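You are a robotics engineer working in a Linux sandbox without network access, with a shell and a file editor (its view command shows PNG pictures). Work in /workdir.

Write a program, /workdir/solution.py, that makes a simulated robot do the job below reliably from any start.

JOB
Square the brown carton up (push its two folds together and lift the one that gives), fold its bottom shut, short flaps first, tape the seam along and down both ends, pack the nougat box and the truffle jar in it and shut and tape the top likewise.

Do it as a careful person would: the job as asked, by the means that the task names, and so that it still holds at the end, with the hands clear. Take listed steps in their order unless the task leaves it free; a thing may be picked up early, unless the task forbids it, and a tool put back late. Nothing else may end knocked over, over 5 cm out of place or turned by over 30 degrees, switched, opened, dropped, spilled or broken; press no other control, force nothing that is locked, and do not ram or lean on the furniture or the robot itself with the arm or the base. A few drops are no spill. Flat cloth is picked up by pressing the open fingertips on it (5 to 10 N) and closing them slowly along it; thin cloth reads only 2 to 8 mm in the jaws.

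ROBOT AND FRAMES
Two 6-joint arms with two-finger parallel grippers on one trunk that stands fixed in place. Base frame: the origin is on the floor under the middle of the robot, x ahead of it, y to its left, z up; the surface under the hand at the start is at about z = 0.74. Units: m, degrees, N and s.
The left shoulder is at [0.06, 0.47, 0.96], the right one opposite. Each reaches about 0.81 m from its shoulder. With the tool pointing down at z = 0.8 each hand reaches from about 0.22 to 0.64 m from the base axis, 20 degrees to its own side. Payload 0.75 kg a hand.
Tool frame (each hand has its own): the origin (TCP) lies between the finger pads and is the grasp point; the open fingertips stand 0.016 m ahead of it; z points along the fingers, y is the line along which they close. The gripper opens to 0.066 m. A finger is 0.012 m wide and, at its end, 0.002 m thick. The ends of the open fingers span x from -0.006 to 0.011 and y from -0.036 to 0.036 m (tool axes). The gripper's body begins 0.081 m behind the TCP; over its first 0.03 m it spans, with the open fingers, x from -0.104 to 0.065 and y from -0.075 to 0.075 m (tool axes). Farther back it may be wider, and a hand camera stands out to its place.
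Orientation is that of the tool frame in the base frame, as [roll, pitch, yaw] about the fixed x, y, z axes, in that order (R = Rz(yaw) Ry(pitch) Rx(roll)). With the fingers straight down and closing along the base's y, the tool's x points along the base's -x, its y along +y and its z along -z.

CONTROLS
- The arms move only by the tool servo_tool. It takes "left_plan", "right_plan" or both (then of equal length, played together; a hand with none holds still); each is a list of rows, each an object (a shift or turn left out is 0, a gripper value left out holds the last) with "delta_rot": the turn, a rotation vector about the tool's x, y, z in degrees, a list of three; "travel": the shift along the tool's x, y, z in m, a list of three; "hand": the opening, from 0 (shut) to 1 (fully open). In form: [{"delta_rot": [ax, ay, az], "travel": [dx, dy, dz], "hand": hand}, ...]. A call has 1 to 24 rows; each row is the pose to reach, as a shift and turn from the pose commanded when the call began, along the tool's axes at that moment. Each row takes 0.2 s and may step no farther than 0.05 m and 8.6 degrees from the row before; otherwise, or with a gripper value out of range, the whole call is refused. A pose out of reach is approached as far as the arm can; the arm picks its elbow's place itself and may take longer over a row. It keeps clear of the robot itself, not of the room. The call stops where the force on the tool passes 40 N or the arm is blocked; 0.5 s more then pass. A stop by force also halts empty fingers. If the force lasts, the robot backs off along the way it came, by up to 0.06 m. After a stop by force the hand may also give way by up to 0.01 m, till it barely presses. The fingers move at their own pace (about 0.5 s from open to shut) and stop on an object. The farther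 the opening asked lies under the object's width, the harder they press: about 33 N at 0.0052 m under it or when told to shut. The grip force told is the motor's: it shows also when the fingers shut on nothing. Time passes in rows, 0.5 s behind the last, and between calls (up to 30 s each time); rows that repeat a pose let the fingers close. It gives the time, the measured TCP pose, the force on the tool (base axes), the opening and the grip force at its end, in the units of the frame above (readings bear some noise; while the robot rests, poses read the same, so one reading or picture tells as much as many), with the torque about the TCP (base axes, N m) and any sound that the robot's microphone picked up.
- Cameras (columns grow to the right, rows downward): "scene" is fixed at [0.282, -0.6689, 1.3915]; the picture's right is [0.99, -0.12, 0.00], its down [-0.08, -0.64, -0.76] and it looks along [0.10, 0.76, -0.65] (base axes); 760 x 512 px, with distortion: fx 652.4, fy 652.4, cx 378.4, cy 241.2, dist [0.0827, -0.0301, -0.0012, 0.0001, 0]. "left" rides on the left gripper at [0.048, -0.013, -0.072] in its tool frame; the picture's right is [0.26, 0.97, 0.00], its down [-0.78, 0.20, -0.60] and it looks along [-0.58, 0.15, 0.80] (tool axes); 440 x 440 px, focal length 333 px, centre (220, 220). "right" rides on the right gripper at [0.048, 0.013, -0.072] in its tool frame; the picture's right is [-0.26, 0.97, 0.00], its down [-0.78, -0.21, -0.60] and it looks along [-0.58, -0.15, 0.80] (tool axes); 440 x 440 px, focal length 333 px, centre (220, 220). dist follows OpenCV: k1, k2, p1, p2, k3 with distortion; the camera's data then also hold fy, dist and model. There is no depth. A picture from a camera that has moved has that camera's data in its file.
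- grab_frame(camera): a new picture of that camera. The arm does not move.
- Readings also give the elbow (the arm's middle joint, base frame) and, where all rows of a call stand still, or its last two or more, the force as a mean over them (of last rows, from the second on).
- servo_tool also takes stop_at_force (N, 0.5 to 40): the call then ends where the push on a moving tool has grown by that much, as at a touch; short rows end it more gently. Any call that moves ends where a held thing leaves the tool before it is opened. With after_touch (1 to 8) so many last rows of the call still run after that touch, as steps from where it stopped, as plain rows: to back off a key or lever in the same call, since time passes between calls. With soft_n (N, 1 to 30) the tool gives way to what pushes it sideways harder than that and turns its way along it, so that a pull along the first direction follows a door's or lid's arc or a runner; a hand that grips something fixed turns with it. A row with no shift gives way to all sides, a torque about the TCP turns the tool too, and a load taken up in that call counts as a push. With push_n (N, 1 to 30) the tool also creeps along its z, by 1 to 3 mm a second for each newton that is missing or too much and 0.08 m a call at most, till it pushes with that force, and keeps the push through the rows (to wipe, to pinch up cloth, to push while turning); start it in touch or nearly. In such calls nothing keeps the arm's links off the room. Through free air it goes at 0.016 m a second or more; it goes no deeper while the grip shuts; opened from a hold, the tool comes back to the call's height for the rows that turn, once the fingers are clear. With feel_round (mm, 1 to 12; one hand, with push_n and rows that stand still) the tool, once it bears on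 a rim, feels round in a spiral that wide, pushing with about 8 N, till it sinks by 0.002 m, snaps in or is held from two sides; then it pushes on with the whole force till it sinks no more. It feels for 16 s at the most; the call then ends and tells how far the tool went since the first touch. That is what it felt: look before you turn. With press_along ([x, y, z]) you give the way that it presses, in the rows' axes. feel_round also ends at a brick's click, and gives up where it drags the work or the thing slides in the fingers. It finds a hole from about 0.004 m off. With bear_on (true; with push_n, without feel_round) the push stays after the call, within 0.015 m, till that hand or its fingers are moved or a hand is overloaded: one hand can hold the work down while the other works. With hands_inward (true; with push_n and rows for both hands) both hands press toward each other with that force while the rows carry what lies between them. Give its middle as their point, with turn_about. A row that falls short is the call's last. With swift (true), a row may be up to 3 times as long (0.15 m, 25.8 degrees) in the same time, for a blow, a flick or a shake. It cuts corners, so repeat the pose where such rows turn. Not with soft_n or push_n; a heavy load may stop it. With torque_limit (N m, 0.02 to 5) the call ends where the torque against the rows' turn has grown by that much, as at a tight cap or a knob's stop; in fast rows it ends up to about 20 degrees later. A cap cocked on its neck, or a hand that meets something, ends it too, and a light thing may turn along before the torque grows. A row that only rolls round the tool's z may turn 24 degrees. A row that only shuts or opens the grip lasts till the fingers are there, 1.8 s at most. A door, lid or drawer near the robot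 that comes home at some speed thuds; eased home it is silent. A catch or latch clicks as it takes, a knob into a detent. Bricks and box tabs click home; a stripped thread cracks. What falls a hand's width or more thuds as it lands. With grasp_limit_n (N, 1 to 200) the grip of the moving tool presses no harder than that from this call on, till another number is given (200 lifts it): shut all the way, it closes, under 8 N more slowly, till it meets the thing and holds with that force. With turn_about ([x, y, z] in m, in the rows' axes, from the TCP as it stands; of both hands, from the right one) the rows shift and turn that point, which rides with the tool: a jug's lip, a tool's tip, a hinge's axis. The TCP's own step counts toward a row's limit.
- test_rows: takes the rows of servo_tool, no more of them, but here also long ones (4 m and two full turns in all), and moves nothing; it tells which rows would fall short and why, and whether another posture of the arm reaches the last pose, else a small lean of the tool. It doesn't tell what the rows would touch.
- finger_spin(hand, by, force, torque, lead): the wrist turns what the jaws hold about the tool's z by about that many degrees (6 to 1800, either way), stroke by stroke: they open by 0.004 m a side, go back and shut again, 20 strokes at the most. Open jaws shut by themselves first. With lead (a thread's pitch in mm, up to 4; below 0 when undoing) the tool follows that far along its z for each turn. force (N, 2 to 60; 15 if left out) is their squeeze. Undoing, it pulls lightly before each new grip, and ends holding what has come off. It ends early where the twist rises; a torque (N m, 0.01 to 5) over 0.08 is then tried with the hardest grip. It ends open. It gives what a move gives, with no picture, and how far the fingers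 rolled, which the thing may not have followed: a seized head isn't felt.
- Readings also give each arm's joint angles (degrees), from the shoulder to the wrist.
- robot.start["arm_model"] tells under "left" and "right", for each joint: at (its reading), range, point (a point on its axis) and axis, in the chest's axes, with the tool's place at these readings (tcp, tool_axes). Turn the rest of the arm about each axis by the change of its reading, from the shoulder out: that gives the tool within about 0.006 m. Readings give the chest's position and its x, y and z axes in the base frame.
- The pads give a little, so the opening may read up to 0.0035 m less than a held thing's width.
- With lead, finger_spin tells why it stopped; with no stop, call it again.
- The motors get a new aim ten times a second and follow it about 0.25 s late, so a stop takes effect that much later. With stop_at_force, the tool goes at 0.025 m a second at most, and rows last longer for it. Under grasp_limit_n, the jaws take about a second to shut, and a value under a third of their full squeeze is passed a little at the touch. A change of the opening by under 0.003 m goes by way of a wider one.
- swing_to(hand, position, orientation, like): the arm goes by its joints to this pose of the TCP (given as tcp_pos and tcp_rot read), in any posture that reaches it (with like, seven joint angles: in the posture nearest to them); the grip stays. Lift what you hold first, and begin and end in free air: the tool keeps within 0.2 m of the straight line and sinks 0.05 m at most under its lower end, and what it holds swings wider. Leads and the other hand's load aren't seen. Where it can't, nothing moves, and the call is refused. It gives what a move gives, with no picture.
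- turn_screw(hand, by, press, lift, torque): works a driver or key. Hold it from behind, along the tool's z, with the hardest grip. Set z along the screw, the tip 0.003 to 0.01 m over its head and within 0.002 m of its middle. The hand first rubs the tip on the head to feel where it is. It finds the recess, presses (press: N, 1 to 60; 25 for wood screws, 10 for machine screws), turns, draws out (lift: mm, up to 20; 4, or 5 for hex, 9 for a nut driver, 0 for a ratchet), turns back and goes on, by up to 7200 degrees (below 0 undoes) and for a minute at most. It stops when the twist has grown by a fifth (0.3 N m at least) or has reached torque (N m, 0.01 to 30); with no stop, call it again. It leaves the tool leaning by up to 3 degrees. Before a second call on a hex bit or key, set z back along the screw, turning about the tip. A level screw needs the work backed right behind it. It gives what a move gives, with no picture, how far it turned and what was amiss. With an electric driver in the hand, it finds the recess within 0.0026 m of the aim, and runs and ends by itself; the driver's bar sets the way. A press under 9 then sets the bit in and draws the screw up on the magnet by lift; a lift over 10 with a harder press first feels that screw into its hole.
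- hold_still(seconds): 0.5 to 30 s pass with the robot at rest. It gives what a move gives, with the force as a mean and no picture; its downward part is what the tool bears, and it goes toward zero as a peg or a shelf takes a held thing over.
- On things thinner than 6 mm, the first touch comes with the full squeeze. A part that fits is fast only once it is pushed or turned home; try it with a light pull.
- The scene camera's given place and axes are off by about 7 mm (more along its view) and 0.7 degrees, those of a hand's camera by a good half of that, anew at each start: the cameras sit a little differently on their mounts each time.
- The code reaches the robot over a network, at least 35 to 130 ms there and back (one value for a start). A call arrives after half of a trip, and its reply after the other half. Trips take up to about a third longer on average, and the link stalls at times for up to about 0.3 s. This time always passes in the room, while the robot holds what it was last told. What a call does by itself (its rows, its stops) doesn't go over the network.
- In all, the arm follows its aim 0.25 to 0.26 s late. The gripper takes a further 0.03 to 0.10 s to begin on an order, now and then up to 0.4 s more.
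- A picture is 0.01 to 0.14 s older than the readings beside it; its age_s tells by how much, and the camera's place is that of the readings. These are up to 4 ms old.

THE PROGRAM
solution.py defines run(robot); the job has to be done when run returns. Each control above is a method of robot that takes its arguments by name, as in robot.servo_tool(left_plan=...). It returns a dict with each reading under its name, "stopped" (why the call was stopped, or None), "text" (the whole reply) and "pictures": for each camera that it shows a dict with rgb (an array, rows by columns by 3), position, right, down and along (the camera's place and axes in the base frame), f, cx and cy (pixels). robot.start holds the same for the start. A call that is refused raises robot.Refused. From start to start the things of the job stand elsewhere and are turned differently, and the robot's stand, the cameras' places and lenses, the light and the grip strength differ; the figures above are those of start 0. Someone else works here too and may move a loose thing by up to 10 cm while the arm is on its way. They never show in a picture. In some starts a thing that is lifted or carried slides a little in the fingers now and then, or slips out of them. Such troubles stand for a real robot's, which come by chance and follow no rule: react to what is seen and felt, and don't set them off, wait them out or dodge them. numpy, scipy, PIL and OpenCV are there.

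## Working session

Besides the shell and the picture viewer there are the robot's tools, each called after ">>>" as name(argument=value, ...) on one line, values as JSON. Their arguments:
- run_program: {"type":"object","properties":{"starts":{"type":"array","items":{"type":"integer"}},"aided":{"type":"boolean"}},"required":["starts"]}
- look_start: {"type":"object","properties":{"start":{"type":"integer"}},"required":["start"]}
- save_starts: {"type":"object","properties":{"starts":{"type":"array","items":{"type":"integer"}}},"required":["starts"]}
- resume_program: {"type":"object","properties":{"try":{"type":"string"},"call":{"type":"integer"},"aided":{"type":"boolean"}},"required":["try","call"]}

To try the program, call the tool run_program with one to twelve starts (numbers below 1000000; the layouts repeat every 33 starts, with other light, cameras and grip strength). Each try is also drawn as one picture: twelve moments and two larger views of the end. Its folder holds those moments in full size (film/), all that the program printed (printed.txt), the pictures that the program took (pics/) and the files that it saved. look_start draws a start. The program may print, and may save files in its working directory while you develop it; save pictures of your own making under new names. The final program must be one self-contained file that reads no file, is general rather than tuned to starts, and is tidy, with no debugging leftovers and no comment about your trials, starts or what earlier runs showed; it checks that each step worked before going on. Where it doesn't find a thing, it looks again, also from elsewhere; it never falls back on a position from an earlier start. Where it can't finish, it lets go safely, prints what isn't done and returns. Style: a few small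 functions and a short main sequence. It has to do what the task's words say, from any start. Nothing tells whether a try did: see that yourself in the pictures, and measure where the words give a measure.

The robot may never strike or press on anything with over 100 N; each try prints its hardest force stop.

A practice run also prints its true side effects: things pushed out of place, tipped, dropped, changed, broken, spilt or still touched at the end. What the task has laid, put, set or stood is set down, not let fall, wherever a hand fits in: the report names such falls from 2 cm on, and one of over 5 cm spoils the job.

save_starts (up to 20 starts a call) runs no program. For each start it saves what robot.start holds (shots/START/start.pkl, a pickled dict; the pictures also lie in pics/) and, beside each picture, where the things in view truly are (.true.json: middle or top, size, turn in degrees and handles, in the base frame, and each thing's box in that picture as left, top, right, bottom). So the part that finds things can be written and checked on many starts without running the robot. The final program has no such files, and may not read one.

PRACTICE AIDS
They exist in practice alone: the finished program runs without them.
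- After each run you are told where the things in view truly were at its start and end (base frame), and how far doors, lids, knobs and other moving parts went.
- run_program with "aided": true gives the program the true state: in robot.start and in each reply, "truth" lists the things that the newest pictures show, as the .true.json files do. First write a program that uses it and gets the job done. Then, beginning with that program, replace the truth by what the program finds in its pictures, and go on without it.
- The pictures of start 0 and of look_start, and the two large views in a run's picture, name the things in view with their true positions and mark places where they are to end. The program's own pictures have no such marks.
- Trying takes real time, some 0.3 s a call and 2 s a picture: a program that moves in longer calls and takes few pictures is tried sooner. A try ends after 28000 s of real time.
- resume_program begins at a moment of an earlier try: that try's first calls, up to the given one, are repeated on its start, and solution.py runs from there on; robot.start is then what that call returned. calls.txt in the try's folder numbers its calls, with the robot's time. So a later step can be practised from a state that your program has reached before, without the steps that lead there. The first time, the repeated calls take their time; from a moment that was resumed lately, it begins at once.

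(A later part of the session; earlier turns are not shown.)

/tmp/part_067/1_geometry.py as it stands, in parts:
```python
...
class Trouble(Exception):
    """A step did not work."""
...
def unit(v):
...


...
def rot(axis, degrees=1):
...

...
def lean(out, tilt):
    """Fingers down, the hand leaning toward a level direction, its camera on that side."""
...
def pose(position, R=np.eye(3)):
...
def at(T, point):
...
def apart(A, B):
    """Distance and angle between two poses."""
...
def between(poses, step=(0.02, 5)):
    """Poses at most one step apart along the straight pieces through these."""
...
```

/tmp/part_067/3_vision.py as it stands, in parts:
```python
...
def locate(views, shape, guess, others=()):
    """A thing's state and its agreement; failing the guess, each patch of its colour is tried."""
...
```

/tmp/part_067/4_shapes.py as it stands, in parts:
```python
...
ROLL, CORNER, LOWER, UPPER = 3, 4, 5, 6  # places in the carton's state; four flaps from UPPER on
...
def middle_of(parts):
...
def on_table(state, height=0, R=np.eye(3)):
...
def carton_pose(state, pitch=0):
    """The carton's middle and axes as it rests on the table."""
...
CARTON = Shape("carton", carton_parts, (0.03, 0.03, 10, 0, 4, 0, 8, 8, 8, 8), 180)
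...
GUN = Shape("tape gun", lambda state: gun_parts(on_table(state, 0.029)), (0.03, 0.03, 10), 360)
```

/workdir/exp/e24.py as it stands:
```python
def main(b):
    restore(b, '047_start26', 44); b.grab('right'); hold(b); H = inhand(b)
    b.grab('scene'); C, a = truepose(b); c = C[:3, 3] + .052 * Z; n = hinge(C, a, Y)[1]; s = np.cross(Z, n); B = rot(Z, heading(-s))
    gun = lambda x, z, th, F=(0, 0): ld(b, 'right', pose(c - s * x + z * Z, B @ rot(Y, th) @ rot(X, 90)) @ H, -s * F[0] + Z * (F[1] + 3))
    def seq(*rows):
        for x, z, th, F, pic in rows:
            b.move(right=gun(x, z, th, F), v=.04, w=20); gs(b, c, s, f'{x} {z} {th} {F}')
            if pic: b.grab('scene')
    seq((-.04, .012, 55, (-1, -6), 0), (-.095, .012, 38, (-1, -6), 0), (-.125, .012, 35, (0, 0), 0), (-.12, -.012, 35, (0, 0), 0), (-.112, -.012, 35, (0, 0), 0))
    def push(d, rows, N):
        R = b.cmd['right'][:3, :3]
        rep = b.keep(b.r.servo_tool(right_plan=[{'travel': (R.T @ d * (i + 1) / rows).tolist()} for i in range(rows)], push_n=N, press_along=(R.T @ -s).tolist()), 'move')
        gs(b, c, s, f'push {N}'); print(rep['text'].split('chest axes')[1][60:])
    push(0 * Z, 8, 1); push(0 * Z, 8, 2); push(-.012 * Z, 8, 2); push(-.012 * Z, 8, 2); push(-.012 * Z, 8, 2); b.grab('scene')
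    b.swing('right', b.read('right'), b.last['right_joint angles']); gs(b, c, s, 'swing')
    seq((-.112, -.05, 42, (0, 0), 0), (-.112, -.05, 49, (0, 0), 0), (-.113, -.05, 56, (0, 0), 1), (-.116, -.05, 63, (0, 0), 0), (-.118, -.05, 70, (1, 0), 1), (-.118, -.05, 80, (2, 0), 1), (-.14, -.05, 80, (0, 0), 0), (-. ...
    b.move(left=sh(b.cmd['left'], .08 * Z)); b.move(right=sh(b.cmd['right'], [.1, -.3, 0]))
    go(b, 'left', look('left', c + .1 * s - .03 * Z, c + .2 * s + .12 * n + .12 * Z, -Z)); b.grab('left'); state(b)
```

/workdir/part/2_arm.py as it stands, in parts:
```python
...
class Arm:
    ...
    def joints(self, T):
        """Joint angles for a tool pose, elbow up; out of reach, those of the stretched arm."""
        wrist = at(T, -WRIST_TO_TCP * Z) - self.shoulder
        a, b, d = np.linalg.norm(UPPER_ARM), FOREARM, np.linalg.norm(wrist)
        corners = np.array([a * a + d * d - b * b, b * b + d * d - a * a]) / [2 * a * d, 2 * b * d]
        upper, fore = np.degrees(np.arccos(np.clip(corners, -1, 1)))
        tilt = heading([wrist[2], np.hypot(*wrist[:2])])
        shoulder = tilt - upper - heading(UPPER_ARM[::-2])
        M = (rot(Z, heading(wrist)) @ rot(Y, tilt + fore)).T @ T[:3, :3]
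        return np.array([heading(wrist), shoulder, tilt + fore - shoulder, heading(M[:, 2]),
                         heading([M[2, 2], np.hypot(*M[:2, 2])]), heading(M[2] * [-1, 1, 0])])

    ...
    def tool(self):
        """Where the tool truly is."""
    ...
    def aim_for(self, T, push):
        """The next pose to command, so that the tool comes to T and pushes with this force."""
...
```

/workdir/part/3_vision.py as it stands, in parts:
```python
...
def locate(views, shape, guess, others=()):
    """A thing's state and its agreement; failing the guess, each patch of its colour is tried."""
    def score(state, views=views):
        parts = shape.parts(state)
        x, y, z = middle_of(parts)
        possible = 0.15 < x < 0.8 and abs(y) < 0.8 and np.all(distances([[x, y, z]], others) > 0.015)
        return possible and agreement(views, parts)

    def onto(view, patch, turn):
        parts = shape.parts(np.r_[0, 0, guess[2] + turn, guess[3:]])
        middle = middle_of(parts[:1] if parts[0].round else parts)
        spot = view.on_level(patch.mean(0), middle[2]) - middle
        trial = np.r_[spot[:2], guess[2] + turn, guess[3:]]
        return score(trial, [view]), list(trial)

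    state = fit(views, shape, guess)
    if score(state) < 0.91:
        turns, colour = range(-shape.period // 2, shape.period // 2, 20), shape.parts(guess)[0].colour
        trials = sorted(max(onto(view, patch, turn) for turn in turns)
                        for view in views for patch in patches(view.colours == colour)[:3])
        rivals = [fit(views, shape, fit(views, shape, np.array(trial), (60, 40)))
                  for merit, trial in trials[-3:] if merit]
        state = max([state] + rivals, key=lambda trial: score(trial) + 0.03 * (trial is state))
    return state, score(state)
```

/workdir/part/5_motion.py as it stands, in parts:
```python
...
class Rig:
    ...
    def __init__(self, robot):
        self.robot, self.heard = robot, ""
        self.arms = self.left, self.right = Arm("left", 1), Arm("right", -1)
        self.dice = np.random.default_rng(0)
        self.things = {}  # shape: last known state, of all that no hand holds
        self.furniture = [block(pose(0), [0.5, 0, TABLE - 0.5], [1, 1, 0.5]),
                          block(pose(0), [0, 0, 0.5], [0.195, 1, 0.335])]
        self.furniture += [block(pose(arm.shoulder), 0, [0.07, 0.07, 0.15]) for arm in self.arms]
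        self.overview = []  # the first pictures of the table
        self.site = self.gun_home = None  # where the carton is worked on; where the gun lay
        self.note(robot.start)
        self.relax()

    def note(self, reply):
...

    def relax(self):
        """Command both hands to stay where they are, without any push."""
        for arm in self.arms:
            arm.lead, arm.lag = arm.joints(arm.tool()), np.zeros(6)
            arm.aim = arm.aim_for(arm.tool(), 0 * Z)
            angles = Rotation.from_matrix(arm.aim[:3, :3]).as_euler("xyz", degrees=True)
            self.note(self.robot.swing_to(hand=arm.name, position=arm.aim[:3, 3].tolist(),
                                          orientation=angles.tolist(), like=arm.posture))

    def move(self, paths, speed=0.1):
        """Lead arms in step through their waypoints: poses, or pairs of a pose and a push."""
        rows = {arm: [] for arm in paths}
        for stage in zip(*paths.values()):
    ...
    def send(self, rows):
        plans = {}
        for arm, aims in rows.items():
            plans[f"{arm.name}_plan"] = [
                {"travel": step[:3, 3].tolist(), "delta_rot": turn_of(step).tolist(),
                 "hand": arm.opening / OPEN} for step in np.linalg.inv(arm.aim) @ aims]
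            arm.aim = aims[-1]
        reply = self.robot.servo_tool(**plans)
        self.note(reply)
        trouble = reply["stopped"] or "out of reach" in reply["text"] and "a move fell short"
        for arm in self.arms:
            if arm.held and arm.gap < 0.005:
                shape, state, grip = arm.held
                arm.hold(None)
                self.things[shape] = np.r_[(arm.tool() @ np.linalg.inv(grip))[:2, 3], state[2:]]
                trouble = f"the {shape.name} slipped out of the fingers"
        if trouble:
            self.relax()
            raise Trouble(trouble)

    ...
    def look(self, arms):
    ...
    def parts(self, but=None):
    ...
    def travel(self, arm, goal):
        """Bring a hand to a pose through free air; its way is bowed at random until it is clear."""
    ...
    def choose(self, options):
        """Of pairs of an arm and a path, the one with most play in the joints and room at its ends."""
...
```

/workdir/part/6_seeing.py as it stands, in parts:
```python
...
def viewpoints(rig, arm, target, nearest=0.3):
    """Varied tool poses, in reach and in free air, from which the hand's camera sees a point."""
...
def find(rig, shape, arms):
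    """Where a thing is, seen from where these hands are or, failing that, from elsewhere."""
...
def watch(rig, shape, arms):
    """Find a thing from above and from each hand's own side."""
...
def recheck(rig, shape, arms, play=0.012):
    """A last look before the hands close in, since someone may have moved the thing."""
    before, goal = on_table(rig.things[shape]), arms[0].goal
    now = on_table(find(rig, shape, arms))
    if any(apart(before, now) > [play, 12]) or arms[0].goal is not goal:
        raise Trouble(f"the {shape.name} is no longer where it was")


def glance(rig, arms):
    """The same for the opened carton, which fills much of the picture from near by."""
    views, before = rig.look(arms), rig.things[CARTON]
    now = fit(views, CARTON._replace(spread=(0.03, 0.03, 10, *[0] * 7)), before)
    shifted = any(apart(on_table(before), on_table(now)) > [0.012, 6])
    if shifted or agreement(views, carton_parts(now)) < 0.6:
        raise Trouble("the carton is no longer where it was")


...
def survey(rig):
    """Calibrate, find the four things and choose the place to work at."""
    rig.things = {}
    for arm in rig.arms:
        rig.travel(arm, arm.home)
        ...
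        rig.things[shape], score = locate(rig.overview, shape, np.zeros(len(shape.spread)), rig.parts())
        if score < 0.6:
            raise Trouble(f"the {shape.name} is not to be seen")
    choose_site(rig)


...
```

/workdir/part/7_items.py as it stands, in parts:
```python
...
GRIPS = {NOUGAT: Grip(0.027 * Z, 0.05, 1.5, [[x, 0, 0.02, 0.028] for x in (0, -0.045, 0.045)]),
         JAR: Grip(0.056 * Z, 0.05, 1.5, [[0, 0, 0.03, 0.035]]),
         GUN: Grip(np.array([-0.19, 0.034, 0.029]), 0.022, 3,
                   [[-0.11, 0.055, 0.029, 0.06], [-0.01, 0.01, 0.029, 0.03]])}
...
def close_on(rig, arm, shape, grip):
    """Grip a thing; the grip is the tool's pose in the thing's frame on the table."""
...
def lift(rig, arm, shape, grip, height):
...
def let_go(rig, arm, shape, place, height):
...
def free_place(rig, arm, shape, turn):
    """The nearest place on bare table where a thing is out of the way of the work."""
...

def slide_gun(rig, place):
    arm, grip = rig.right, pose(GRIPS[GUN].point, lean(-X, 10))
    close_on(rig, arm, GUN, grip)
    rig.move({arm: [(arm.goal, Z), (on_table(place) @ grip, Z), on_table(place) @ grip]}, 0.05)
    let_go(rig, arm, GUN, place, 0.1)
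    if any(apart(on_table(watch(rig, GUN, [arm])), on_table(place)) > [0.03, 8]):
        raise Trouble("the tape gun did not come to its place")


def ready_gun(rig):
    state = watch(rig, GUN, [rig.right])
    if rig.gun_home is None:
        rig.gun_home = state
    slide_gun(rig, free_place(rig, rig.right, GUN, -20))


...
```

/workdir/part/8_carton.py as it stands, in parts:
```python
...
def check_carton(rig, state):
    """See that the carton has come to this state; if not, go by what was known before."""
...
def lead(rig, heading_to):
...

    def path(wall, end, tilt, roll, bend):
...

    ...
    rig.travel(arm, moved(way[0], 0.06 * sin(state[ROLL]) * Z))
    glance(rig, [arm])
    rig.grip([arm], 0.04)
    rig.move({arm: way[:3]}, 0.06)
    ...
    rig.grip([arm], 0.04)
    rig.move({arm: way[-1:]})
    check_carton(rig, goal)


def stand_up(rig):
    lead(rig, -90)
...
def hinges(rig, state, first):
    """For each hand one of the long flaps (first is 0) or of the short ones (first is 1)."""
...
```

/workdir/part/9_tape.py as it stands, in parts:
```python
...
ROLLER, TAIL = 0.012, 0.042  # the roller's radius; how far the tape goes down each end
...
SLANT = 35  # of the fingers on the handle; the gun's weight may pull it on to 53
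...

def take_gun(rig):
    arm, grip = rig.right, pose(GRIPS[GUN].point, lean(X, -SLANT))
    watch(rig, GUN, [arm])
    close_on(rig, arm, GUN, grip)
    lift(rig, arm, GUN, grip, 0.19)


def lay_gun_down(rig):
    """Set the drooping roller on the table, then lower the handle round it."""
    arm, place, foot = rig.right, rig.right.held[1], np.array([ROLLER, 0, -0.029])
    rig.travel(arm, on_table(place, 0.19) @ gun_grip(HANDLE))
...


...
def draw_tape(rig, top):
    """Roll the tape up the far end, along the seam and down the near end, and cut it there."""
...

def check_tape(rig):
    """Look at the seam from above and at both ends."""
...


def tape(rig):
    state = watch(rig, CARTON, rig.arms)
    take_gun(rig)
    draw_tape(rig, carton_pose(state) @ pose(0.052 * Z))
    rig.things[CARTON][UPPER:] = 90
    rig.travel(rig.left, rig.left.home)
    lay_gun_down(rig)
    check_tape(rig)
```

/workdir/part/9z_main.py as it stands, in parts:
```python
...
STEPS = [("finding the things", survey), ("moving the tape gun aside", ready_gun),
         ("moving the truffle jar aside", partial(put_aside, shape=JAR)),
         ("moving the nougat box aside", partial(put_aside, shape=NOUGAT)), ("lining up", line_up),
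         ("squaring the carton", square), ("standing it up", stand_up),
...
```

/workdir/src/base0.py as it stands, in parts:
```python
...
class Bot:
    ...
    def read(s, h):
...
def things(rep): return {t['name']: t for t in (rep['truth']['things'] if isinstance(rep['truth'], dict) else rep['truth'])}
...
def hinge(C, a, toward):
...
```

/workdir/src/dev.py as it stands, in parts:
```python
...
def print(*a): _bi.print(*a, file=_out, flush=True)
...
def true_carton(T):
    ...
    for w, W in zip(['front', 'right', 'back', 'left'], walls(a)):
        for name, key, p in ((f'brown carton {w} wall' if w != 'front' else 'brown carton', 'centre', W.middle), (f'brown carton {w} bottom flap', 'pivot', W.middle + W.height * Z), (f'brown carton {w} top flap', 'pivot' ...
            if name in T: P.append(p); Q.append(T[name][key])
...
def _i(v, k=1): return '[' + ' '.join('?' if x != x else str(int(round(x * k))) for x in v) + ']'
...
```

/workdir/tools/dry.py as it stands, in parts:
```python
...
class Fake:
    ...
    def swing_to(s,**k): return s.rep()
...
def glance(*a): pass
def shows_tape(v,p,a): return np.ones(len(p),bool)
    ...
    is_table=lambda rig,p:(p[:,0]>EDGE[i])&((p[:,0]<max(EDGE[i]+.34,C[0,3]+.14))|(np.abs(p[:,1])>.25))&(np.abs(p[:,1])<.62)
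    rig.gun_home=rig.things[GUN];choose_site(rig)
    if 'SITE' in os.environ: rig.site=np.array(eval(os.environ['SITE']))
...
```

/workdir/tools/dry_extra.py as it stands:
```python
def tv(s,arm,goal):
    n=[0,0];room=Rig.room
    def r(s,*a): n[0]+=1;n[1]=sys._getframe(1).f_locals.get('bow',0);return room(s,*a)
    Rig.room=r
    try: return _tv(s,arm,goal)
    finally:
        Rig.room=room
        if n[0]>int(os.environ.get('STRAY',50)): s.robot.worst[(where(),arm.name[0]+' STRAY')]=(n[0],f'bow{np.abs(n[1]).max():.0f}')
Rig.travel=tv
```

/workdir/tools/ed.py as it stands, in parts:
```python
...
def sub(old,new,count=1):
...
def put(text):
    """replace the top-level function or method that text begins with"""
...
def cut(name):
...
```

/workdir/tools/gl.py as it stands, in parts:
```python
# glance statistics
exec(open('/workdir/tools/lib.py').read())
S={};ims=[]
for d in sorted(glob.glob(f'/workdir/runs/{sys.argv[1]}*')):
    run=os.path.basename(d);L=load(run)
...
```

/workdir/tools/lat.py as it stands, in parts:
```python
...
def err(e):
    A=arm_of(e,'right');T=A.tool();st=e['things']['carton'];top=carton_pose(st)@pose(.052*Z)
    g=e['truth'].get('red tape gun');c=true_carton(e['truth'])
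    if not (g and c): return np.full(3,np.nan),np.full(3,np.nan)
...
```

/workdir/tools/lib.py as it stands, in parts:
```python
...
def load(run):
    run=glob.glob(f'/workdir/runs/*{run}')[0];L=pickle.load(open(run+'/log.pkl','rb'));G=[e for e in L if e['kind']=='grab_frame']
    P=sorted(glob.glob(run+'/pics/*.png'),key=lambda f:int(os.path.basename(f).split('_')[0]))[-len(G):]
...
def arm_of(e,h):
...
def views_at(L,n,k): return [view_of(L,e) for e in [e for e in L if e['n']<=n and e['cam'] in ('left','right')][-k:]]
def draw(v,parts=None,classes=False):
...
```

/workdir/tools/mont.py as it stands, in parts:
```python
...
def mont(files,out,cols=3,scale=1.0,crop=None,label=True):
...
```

```bash
cd /workdir && grep -l slipped runs/*/out.txt | tr '\n' ' '; echo; python3 - <<'E'
import sys
exec(open('/workdir/tools/lib.py').read())
L=load('069_start47')
for e in L:
    if e['n'] in (770,773,774,775,776,781,783,784,785,786,791,793,794,803):
        t=e['rep']['text'];i=t.find('out of reach');A=arm_of(e,'right')
        print(e['n'],e['kind'][:5],e['read']['right_joint angles'],_i(A.joints(A.goal)),t[i+44:t.find('\n',i)][:150] if i>0 else '')
for run,name in (('069_start47','nougat'),('067_start14','truffle')):
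    L=load(run);i=next(i for i,e in enumerate(L) if 'thud' in str(e['rep'].get('heard','')) or (e['stack'][-1].startswith('relax') and any(s.startswith('send') for s in e['stack'])))
    for e in L[i-3:i+2]:
        g=next((v for k,v in e['truth'].items() if name in k and 'yaw' in v),None);print(run,e['n'],e['read']['t'],[s.split(':')[0] for s in e['stack'][1:5]],g and (g['centre'],g['yaw'],g['tilt']))
E
```

```text
runs/055_start26/out.txt runs/062_start13/out.txt runs/067_start14/out.txt runs/069_start47/out.txt 
770 servo [-7.1, 5.4, 0.0, 116.7, 7.2, 20.8, 172.4] [-7 5 117 6 23 171] 
773 servo [-7.1, 17.3, 0.0, 121.0, 20.3, 4.4, 158.6] [-7 18 121 21 7 156] 
774 servo [-6.8, 21.2, 0.0, 124.7, 25.3, 0.0, 153.0] [-7 27 126 162 9 14] an: row 6 (row 6: the arm can't take that pose from this posture; short by 0.01 m and 1.0 degrees)
775 swing [-6.9, 21.2, 0.0, 124.8, 25.7, 0.0, 152.7] [-7 27 126 162 9 14] 
776 swing [-6.9, 21.2, 0.0, 124.8, 25.1, 0.0, 153.1] [-7 21 125 -68 3 -116] 
781 servo [-7.6, 8.8, 0.0, 128.4, 0.5, 7.7, 176.4] [-7 8 128 -15 10 -169] 
783 servo [-6.3, -4.3, 0.0, 124.5, 176.4, -11.6, 135.5] [-7 5 117 6 23 171] 
784 servo [-5.9, -5.9, 0.0, 123.4, 175.7, -12.7, 175.5] [-7 5 117 6 23 171] an: row 8 (row 8: joint 4, 6 at its end (1 is at the shoulder); short by 0.003 m and 3.0 degrees)
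785 swing [-5.9, -5.9, 0.0, 123.3, 175.6, -12.7, 175.5] [-7 5 117 6 23 171] 
786 swing [-5.9, -5.9, 0.0, 123.4, 176.2, -13.0, 175.1] [-6 -6 123 -5 15 -7] 
791 servo [-5.1, -15.1, 0.0, 122.1, 176.3, -24.8, 175.3] [-6 -15 121 -3 27 -9] 
793 servo [-5.0, -15.2, 0.0, 122.0, 175.9, -24.9, 175.6] [-7 5 117 6 23 171] an: row 1 (row 1: joint 4, 6 at its end (1 is at the shoulder); short by 0.01 m and 6.0 degrees)
794 swing [-4.9, -15.2, 0.0, 121.9, 175.3, -25.0, 176.2] [-7 5 117 6 23 171] 
803 swing [-4.2, -22.4, 0.0, 117.9, 175.9, -37.2, 175.6] [-7 5 117 6 23 171] 
069_start47 499 1052.2 ['pack', 'put_in', 'close_on', 'grip'] ([0.456, 0.392, 0.757], 0.0, 0)
069_start47 500 1055.1 ['pack', 'put_in', 'lift', 'move'] ([0.451, 0.386, 0.757], -1.0, 0)
069_start47 501 1055.1 ['pack', 'put_in', 'lift', 'move'] ([0.451, 0.386, 0.757], -1.0, 0)
069_start47 502 1055.9 ['pack', 'put_in', 'lift', 'move'] ([0.451, 0.386, 0.757], -1.0, 0)
069_start47 503 1056.7 ['pack', 'put_in', 'lift', 'move'] ([0.451, 0.386, 0.757], -1.0, 0)
067_start14 146 286.5 ['put_aside', 'lift', 'move', 'send'] ([0.421, -0.277, 0.874], -121.0, 0)
067_start14 147 289.1 ['put_aside', 'set_down', 'travel', 'move'] ([0.414, -0.339, 0.776], -131.0, 0)
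067_start14 148 289.1 ['put_aside', 'set_down', 'travel', 'move'] ([0.414, -0.339, 0.776], -131.0, 0)
067_start14 149 290.0 ['put_aside', 'set_down', 'travel', 'move'] ([0.414, -0.339, 0.776], -131.0, 0)
067_start14 150 290.9 ['put_aside', 'set_down', 'travel', 'move'] ([0.414, -0.339, 0.776], -131.0, 0)
```

View /workdir/view/a.jpg

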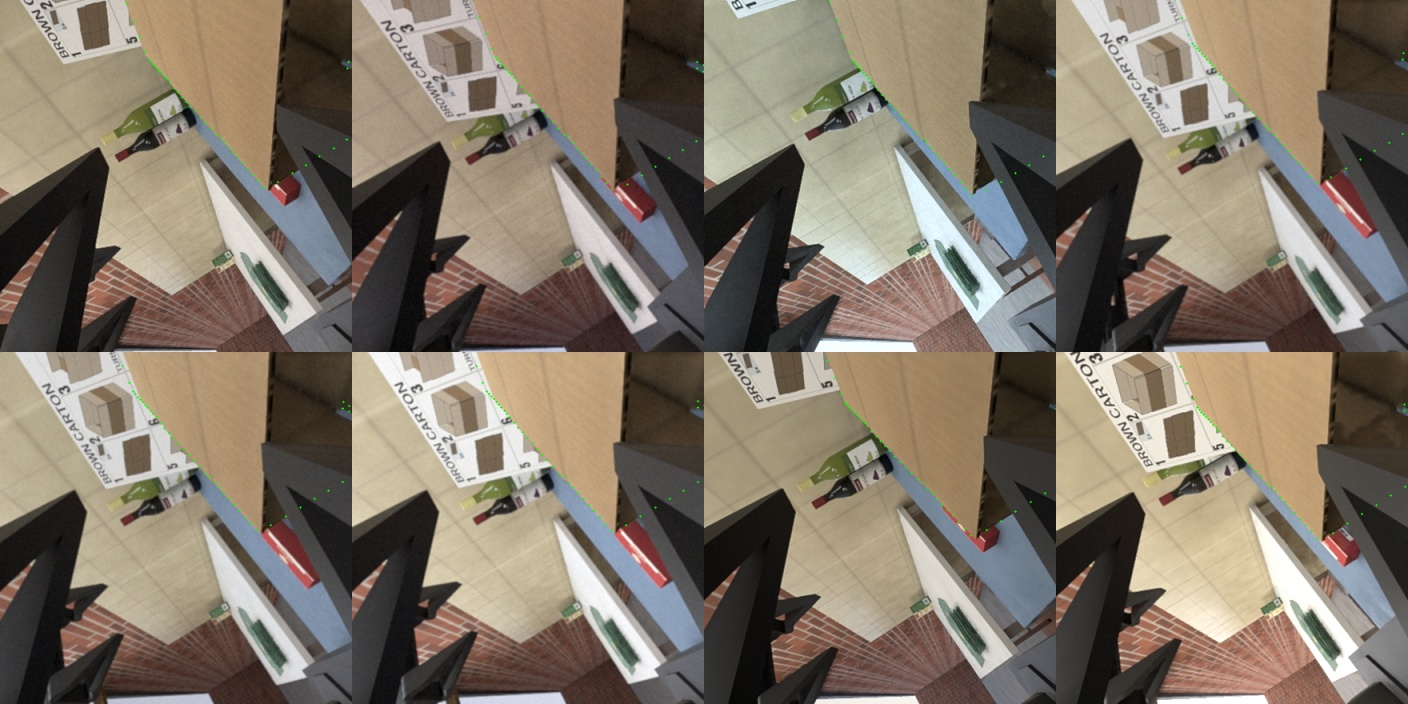

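```bash
cd /workdir && grep -E "no longer|slipped" runs/*/out.txt | sed 's/runs.//; s/.out.txt:While//; s/ is no longer where it was/ MOVED/; s/ out of the fingers//' | uniq | cut -c1-100; cat > tools/jump.py <<'E'
# things that moved while no hand was near
exec(open('/workdir/tools/lib.py').read())
for d in sorted(glob.glob(f'/workdir/runs/{sys.argv[1]}*')):
    run=os.path.basename(d);L=pickle.load(open(d+'/log.pkl','rb'));last={}
    for e in L:
        st=[s.split(':')[0] for s in e['stack']]
        for k in ('brown carton','nougat box','truffle jar','red tape gun','leaflet'):
            g=e['truth'].get(k)
            if not g: continue
            held=any(a['held'] and a['held'][0] in k for a in e.get('arms',{}).values())
            if k in last and not held and (k=='leaflet' or 'travel' in st or 'look' in st) and np.linalg.norm(np.subtract(g['centre'],last[k][1]['centre']))>.008: print(run,last[k][0],e['n'],k,'>'.join(st[1:4]),_i(np.subtract(g['centre'],last[k][1]['centre']),1000),g['yaw']-last[k][1]['yaw'])
            last[k]=e['n'],g
E
python3 tools/jump.py '06[279]';python3 tools/jump.py '059'
```

```text
055_start26 packing the truffle jar: the truffle jar slipped.
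058_start0 moving the truffle jar aside: the truffle jar MOVED.
058_start0 taping the bottom: the tape gun MOVED.
058_start19 packing the nougat box: the nougat box MOVED.
059_start24 moving the truffle jar aside: the truffle jar MOVED.
059_start5 taping the bottom: the tape gun MOVED.
062_start13 packing the nougat box: the nougat box slipped.
062_start37 packing the truffle jar: the truffle jar MOVED.
062_start39 moving the nougat box aside: the nougat box MOVED.
062_start40 moving the nougat box aside: the nougat box MOVED.
062_start43 standing it up: the carton MOVED.
067_start14 moving the truffle jar aside: the truffle jar slipped.
067_start21 moving the truffle jar aside: the truffle jar MOVED.
067_start22 moving the nougat box aside: the nougat box MOVED.
067_start23 packing the nougat box: the nougat box MOVED.
069_start31 standing it up: the carton MOVED.
069_start33 packing the truffle jar: the truffle jar MOVED.
069_start47 packing the nougat box: the nougat box slipped.
069_start47 taping the top: the tape gun slipped.
062_start37 515 516 truffle jar pack>put_in>close_on [-71 -9 0] 1.0
062_start39 158 159 nougat box put_aside>close_on>travel [-56 79 0] 1.0
062_start39 200 211 brown carton line_up>watch>find [-69 -57 0] -15.0
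062_start40 161 162 nougat box put_aside>close_on>travel [-60 -1 0] 0.0
062_start40 162 163 nougat box put_aside>close_on>recheck [-17 0 0] 0.0
062_start43 250 251 brown carton stand_up>lead>travel [-4 0 23] 0.0
062_start43 251 252 brown carton stand_up>lead>glance [19 8 -23] 1.0
067_start21 137 138 truffle jar put_aside>close_on>travel [-54 22 0] -6.0
067_start22 163 164 nougat box put_aside>close_on>travel [59 49 0] 5.0
067_start23 490 491 nougat box pack>put_in>close_on [14 -25 0] 0.0
067_start23 491 492 nougat box pack>put_in>close_on [32 -55 0] -1.0
067_start25 241 242 brown carton stand_up>lead>travel [-3 -1 23] 0.0
069_start33 191 203 brown carton line_up>watch>find [9 -3 0] -5.0
069_start33 529 530 truffle jar pack>put_in>close_on [23 -77 0] -2.0
069_start58 187 199 brown carton line_up>watch>find [-16 -13 0] -12.0
059_start2 200 216 brown carton watch>find>look [32 6 0] -29.0
059_start24 139 140 truffle jar close_on>travel>move [-65 29 0] -4.0
```

```bash
cd /workdir && python3 - <<'E'
exec(open('tools/ed.py').read())
sub('def glance(rig, arms):','def glance(rig, arms, play=0.012):')
sub('on_table(now)) > [0.012, 6])','on_table(now)) > [play, 6])')
sub('''    glance(rig, [arm])
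    rig.grip([arm], 0.04)''','''    glance(rig, [arm], 0.03)
    rig.grip([arm], 0.04)''')
sub('''    rig.move({arm: way[-1:]})
    check_carton(rig, goal)
''','''    rig.move({arm: way[-1:]})
    check_carton(rig, goal)
    if any(apart(on_table(rig.things[CARTON]), on_table(goal)) > [0.025, 10]):
        raise Trouble("the carton did not follow the hand")
''')
cut('check_tape')
put('''
def tape(rig):
    if is_taped(rig):
        return
    take_gun(rig)
    draw_tape(rig, carton_pose(rig.things[CARTON]) @ pose(0.052 * Z))
    rig.things[CARTON][UPPER:] = 90
    rig.travel(rig.left, rig.left.home)
    lay_gun_down(rig)
    if not is_taped(rig):
        raise Trouble("the tape does not run along the seam and down both ends")
''')
sub('''def tape(rig):''','''def is_taped(rig):
    """Look at the seam from above and at both ends."""
    state = watch(rig, CARTON, rig.arms)
    if state[UPPER::2].min() < 70:
        return False
    ends, across, views = hinges(rig, state, 1), on_table(state)[:3, 1], rig.look(rig.arms)
    for arm, (_, edge, out) in ends.items():
        poses = islice(viewpoints(rig, arm, edge, 0.22), 60)
        rig.travel(arm, max(poses, key=lambda T: unit((T @ arm.mount)[:3, 3] - edge) @ out))
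        views += rig.look([arm])
        rig.travel(arm, arm.home)
        if not all(shows_tape(views[-1], edge - np.outer([0.008, 0.016, 0.024], Z), across)):
            return False
    seam = np.linspace(*[hinge.middle + 0.005 * Z for hinge in ends.values()], 14)[1:-1]
    return np.any([shows_tape(view, seam, across) for view in views], axis=0).mean() > 0.8


def tape(rig):''')
put('''
def take_gun(rig):
    arm, grip = rig.right, pose(GRIPS[GUN].point, lean(X, -SLANT))
    if any(apart(on_table(watch(rig, GUN, [arm])), on_table(rig.gun_rest)) > [0.04, 10]):
        slide_gun(rig, rig.gun_rest)
    close_on(rig, arm, GUN, grip)
    lift(rig, arm, GUN, grip, 0.19)
''')
sub('rig.right, rig.right.held[1], np.array([ROLLER, 0, -0.029])','rig.right, rig.gun_rest, np.array([ROLLER, 0, -0.029])')
sub('''        self.site = self.gun_home = None  # where the carton is worked on; where the gun lay
''','''        self.site = None  # where the carton is worked on
        self.gun_home = self.gun_rest = None  # where the tape gun lay; where it lies between uses
''')
put('''
def slide_gun(rig, place):
    arm, stages = rig.right, between([on_table(rig.things[GUN]), on_table(place)])
    grips = [pose(GRIPS[GUN].point, lean(-X, tilt) @ rot(Z, roll))
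             for roll, tilt in product((0, 180), (10, 30, -10))]
    _, path, grip = rig.choose((arm, [T @ grip for T in stages], grip) for grip in grips)
    close_on(rig, arm, GUN, grip)
    rig.move({arm: [(T, Z) for T in [arm.goal] + path[1:]] + path[-1:]}, 0.05)
    let_go(rig, arm, GUN, place, 0.1)
    if any(apart(on_table(watch(rig, GUN, [arm])), on_table(place)) > [0.03, 8]):
        raise Trouble("the tape gun did not come to its place")
''')
sub('''    slide_gun(rig, free_place(rig, rig.right, GUN, -20))''','''    rig.gun_rest = free_place(rig, rig.right, GUN, -20)
    slide_gun(rig, rig.gun_rest)''')
put('''
    def relax(self):
        """Command both hands to stay where they are, without any push; untwist a flipped wrist."""
        for arm in self.arms:
            arm.lead, arm.lag = arm.joints(arm.tool()), np.zeros(6)
            arm.aim = arm.aim_for(arm.tool(), 0 * Z)
            angles = Rotation.from_matrix(arm.aim[:3, :3]).as_euler("xyz", degrees=True)
            if arm.posture[5] < -5:
                arm.posture = np.insert(arm.joints(arm.aim), 2, 0).tolist()
            self.note(self.robot.swing_to(hand=arm.name, position=arm.aim[:3, 3].tolist(),
                                          orientation=angles.tolist(), like=arm.posture))
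''')
E
sed -i 's/rig.gun_home=rig.things\[GUN\];//' tools/dry.py
grep -h "carton \[" runs/069*/out.txt | grep -E "B\[90 90 . 90\] T\[90|up0 a[0-9]* B\[90" | awk '{print $9, $11}' | tr ' ' '\n' | sort -n | uniq -c | tr '\n' ';'; echo; grep -h "tape gun \[" runs/069_start{28,30,57}/out.txt | cut -c1-45 | awk '{printf "%s %s %s %s %s; ", $1,$4,$5,$6,$7}'; echo
(OMP_NUM_THREADS=1 STRAY=100 LIM=5 python3 tools/dry.py $(seq 0 16) > /tmp/a.txt 2>&1 & OMP_NUM_THREADS=1 STRAY=100 LIM=5 python3 tools/dry.py $(seq 17 32) > /tmp/b.txt 2>&1; wait); cat /tmp/a.txt /tmp/b.txt | sed -E 's/(stand_up|tape>draw_tape>roll)[^;]*PLATE[^;]*;?//g; s/(fold_long_flaps|spread_flaps)[^;]* [345] q.;?//g; s/ +/ /g'
```

```text
     10 84;     47 85;     24 86;      9 87;      1 88;      1 89;
#112 [442 -236] [136] s=0.61; #117 [586 -394] [10] s=0.96; #121 [584 -392] [11] s=0.98; #131 [601 -568] [-19] s=0.94; #346 [601 -569] [-20] s=0.92; #351 [604 -567] [-20] s=0.97; #618 [599 -567] [-20] s=0.93; #623 [601 -566] [-20] s=0.97; #695 [598 -568] [-20] s=0.93; #700 [597 -564] [-20] s=0.97; #709 [587 -401] [9] s=0.95; #113 [644 -460] [21] s=0.90; #118 [646 -460] [20] s=0.94; #122 [644 -461] [21] s=0.97; #132 [661 -569] [-20] s=0.93; #348 [661 -569] [-20] s=0.94; #353 [662 -569] [-20] s=0.97; #618 [662 -570] [-21] s=0.94; #623 [663 -570] [-21] s=0.97; #693 [660 -569] [-21] s=0.93; #698 [659 -566] [-20] s=0.97; #707 [650 -465] [18] s=0.95; #110 [659 -241] [20] s=0.95; #115 [659 -243] [20] s=0.94; #119 [657 -241] [21] s=0.98; #129 [661 -512] [-20] s=0.93; #361 [660 -511] [-19] s=0.93; #366 [662 -511] [-20] s=0.97; #632 [661 -511] [-20] s=0.93; #637 [662 -510] [-20] s=0.98; #709 [658 -511] [-21] s=0.94; #714 [658 -507] [-20] s=0.97; #723 [662 -249] [19] s=0.94; 
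0 [ 0.36 -0.02] t=995 
1 [ 0.36 -0.02] t=1012 
2 [ 0.38 -0.02] t=1042 
3 [ 0.36 -0.02] t=1011 
4 [ 0.36 -0.02] t=1010 
5 [ 0.37 -0.02] t=1010 
6 [ 0.38 -0.02] t=1009 
7 [ 0.38 -0.02] t=1009 
8 [ 0.38 -0.02] t=1013 
9 [ 0.38 -0.02] t=1000 
10 [ 0.405 -0.02 ] t=1007 
11 [ 0.36 -0.02] t=1031 
12 [ 0.38 -0.02] t=1003 
13 [ 0.38 -0.02] t=999 
14 [ 0.38 -0.02] t=1002 
15 [ 0.38 -0.02] t=1011 
16 [ 0.38 -0.02] t=1008 
17 [ 0.38 -0.02] t=1003 
18 [ 0.37 -0.02] t=997 
19 [ 0.415 -0.02 ] t=1001 
20 [ 0.37 -0.02] t=1005 
21 [ 0.36 -0.02] t=1017 
22 [ 0.38 -0.02] t=1024 
23 [ 0.395 -0.02 ] t=1003 
24 [ 0.38 -0.02] t=1054 line_up r PLATE -1 mm; 
25 [ 0.38 -0.02] t=1023 
26 [ 0.38 -0.02] t=1013 
27 [ 0.38 -0.02] t=1002 
28 [ 0.37 -0.02] t=998 
29 [ 0.36 -0.02] t=1028 
30 [ 0.38 -0.02] t=1010 
31 [ 0.36 -0.02] t=1043 line_up>flank>travel l PLATE 0 mm; 
32 [ 0.36 -0.02] t=1012 
```

```bash
cd /workdir && grep -h -m1 "tape gun \[" runs/06[279]*/out.txt | awk '{printf "%s ", $7}'; echo; for t in nougat truffle; do grep -h -m1 "$t [a-z]* \[" runs/06[279]*/out.txt | awk '{printf "%s ", $8}' | sed 's/s=0//g'; echo; done; OMP_NUM_THREADS=1 python3 - <<'E'
import sys
exec(open('/workdir/tools/lib.py').read())
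ims=[]
L=load('069_start28');vs=[v for v in views_at(L,112,8) if v.arm.name=='right']
L=load('069_start47');vs=vs[:3]+[views_at(L,n,1)[0] for n in (715,718,721)]
mont([draw(v) for v in vs]+[draw(v,classes=True) for v in vs],'/workdir/view/a.jpg',6,.62)
E
```

```text
s=0.94 s=0.91 s=0.94 s=0.95 s=0.93 s=0.95 s=0.93 s=0.92 s=0.90 s=0.94 s=0.94 s=0.95 s=0.94 s=0.63 s=0.95 s=0.93 s=0.95 s=0.92 s=0.95 s=0.95 s=0.95 s=0.92 s=0.92 s=0.94 s=0.61 s=0.92 s=0.90 s=0.90 s=0.91 s=0.66 s=0.91 s=0.94 s=0.91 s=0.92 s=0.95 s=0.91 
.96 .97 .96 .90 .93 .98 .97 .97 .95 .95 .97 .94 .94 .97 .98 .97 .96 .97 .93 .97 .96 .93 .97 .97 .89 .94 .98 .90 .98 .96 .97 .98 .97 .96 .95 .96 
.93 .92 .94 .92 .93 .93 .93 .95 .93 .92 .95 .95 .92 .93 .93 .96 .89 .94 .95 .93 .92 .96 .95 .89 .92 .93 .94 .88 .94 .91 .95 .94 .94 .94 .95 .95 
```

View /workdir/view/a.jpg

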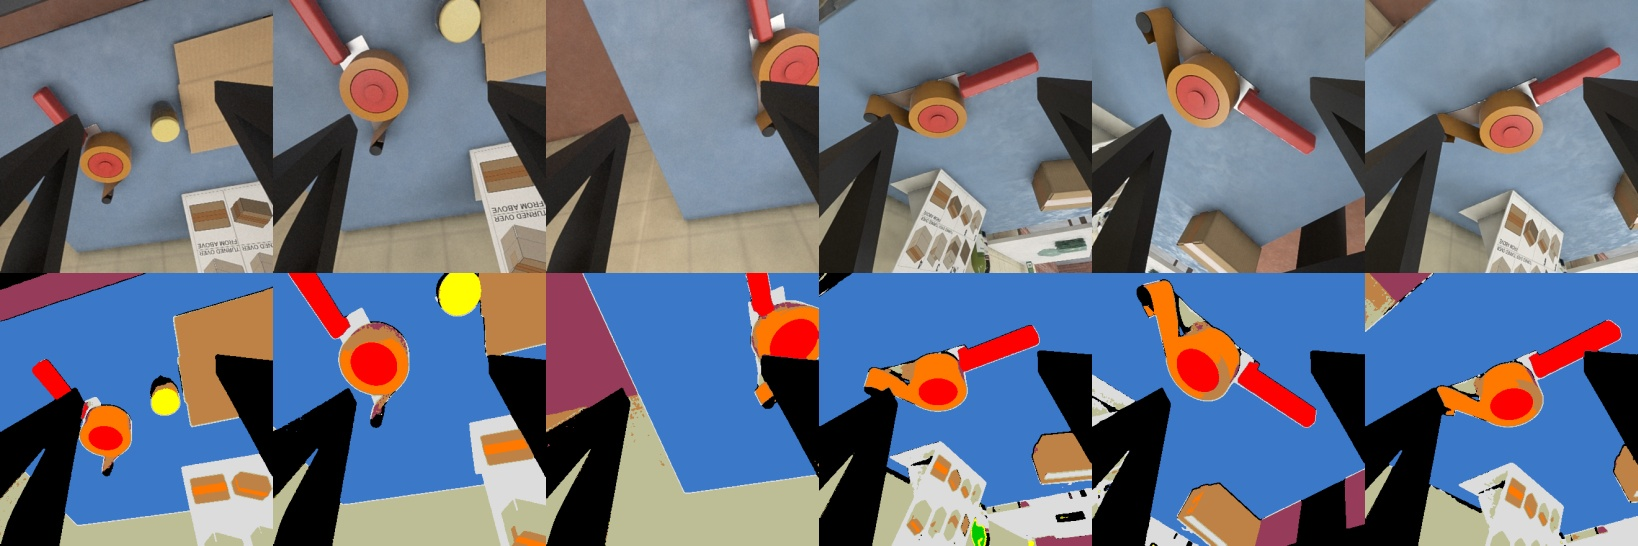

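```bash
cd /workdir && python3 - <<'E'
exec(open('tools/ed.py').read())
sub('middle = middle_of(parts[:1] if parts[0].round else parts)','middle = at(parts[0].frame, Z) if parts[0].round else middle_of(parts)')
sub('''        turns, colour = range(-shape.period // 2, shape.period // 2, 20), shape.parts(guess)[0].colour
''','''        turns = range(-shape.period // 2, shape.period // 2, 10)
        colour = shape.parts(guess)[0].colour
''')
sub('''        if score < 0.6:
            raise Trouble(f"the {shape.name} is not to be seen")''','''        if score < 0.7:
            raise Trouble(f"the {shape.name} is not to be seen")''')
E
cat > /tmp/t.py <<'E'
import sys
exec(open('/workdir/tools/lib.py').read())
for run in sys.argv[1:]:
    L=load(run)
    for e in L:
        for name,g,s,sc,k in e.get('fits',[]):
            if name=='tape gun' and sc<.8:
                t=time.time();st,score=locate(views_at(L,e['n'],min(k,20)),GUN,g);print(run,e['n'],k,st,round(score,2),round(time.time()-t))
E
(OMP_NUM_THREADS=1 python3 /tmp/t.py 069_start47 & OMP_NUM_THREADS=1 python3 /tmp/t.py 069_start28 067_start14 069_start33; wait)
```

```text
069_start47 715 1 [ 0.7   -0.562 -2.655] 0.94 3
069_start47 718 1 [ 0.701 -0.562 -2.731] 0.95 3
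069_start47 721 1 [ 0.701 -0.563 -2.955] 0.94 3
069_start28 112 32 [ 0.586 -0.392 10.581] 0.94 32
067_start14 114 32 [ 0.629 -0.445  9.734] 0.93 27
069_start33 109 32 [ 0.581 -0.52  -7.309] 0.95 30
069_start33 114 1 [ 0.58  -0.519 -7.682] 0.96 4
069_start33 118 1 [ 0.581 -0.519 -7.391] 0.95 3
```

```bash
cd /workdir && awk 'length>100{print FILENAME":"FNR":"length": "$0}' part/*.py | sed 's/part.//'; python3 -m pyflakes --version 2>&1 | head -1
```

```text
2_arm.py:100:101:         outer = -torque(at(T, self.load[0, :3]), self.weight * Z) - torque(at(T, self.contact), push)
3_vision.py:210:101:         possible = 0.15 < x < 0.8 and abs(y) < 0.8 and np.all(distances([[x, y, z]], others) > 0.015)
5_motion.py:57:101:         """Move through the waypoints that a function gives while its arguments pass these stages."""
5_motion.py:134:103:         """Of pairs of an arm and a path, the one with most play in the joints and room at its ends."""
6_seeing.py:11:105:         if steep and 0.2 < T[0, 3] < farthest and arm.ease([T]) > 12 and rig.room(arm, [T]).min() > 0.06:
6_seeing.py:18:102:         trials = [np.r_[state[:i], angle, state[i + 1:]] for angle in (state[i], *range(-90, 91, 15))]
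6_seeing.py:152:104:         rig.things[shape], score = locate(rig.overview, shape, np.zeros(len(shape.spread)), rig.parts())
6_seeing.py:167:102:     rig.furniture.append(block(pose([back, 0, TABLE], rot(Y, 30)), 0.15 * (X + Z), [0.15, 0.3, 0.17]))
7_items.py:86:102:             (arm, [on_table(state) @ a, on_table(place) @ b], a, b) for a, b in product(grips, grips))
8_carton.py:39:110:             options = [[at_edge(arm, stage, across, *angles) for stage in np.linspace(state, state + miss, 9)]
8_carton.py:43:110:         rig.move({arm: [(moved(T, (felt[arm] + 0.002) * Z), -4 * out) for T, out in [(arm.goal, 0 * Z)] + way]
8_carton.py:46:110:         rig.move({arm: [arm.goal] + [moved(arm.goal, 0.015 * way[-1][1] + rise * Z) for rise in (0.002, 0.08)]
8_carton.py:101:103:     stages = [moved(carton_pose(state + s * (goal - state)), 0.008 * sin(180 * s) * Z) for s in shares]
8_carton.py:176:102:     rig.sweep(ways, (0, 0.06, 0.04, 0), (0, 0, 0.02, 0), (0, 0, 0, 0), (0, 0, 0, 6), (0, 0.015, 0, 6))
8_carton.py:178:102:     rig.sweep(ways, (1, 0.015, 0, 6), (1, 0, 0, 6), (1, 0, 0, 0), (1, 0, 0.03, 0), (1, 0.06, 0.05, 0))
8_carton.py:197:102:     """Waypoints with the fingertips on the flaps, so far from the crease and off the middle plane."""
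8_carton.py:251:101:     come_to(rig, {arm: (moved(T, 0.035 * flaps[arm].out), push) for arm, (T, push) in under.items()})
8_carton.py:265:104:     turns = {arm: lean(hinge.out, 35) @ rot(Z, 180 * (arm is rig.left)) for arm, hinge in flaps.items()}
9_tape.py:17:101:     """How far the gun has slid and drooped in the right hand, by that hand's camera or the other."""
9_tape.py:49:101:     path = [on_table(place, 0.029) @ pose(foot + rot(Y, droop) @ (state[:3] - foot), lean(X, -SLANT))
9_tape.py:59:102:     return top @ placing(FINGERTIP + 0.008 * X, aside * out + height * Z, lean(out, tilt)), -force * Z
9_tape.py:79:106:     rig.move({arm: [pressing(top, Y, 0.058, 50, *stage) for stage in ((0.02, 0), (0, 0), (0, 20))]}, 0.05)
9_tape.py:122:101:     warmth = cv2.remap(np.log(rgb[..., 0] / rgb[..., 2]), np.float32(pixels), None, cv2.INTER_LINEAR)
9z_main.py:10:103:          ("folding the short bottom flaps", fold_short_flaps), ("turning the carton", turn_for_taping),
python3.13: No module named pyflakes
```

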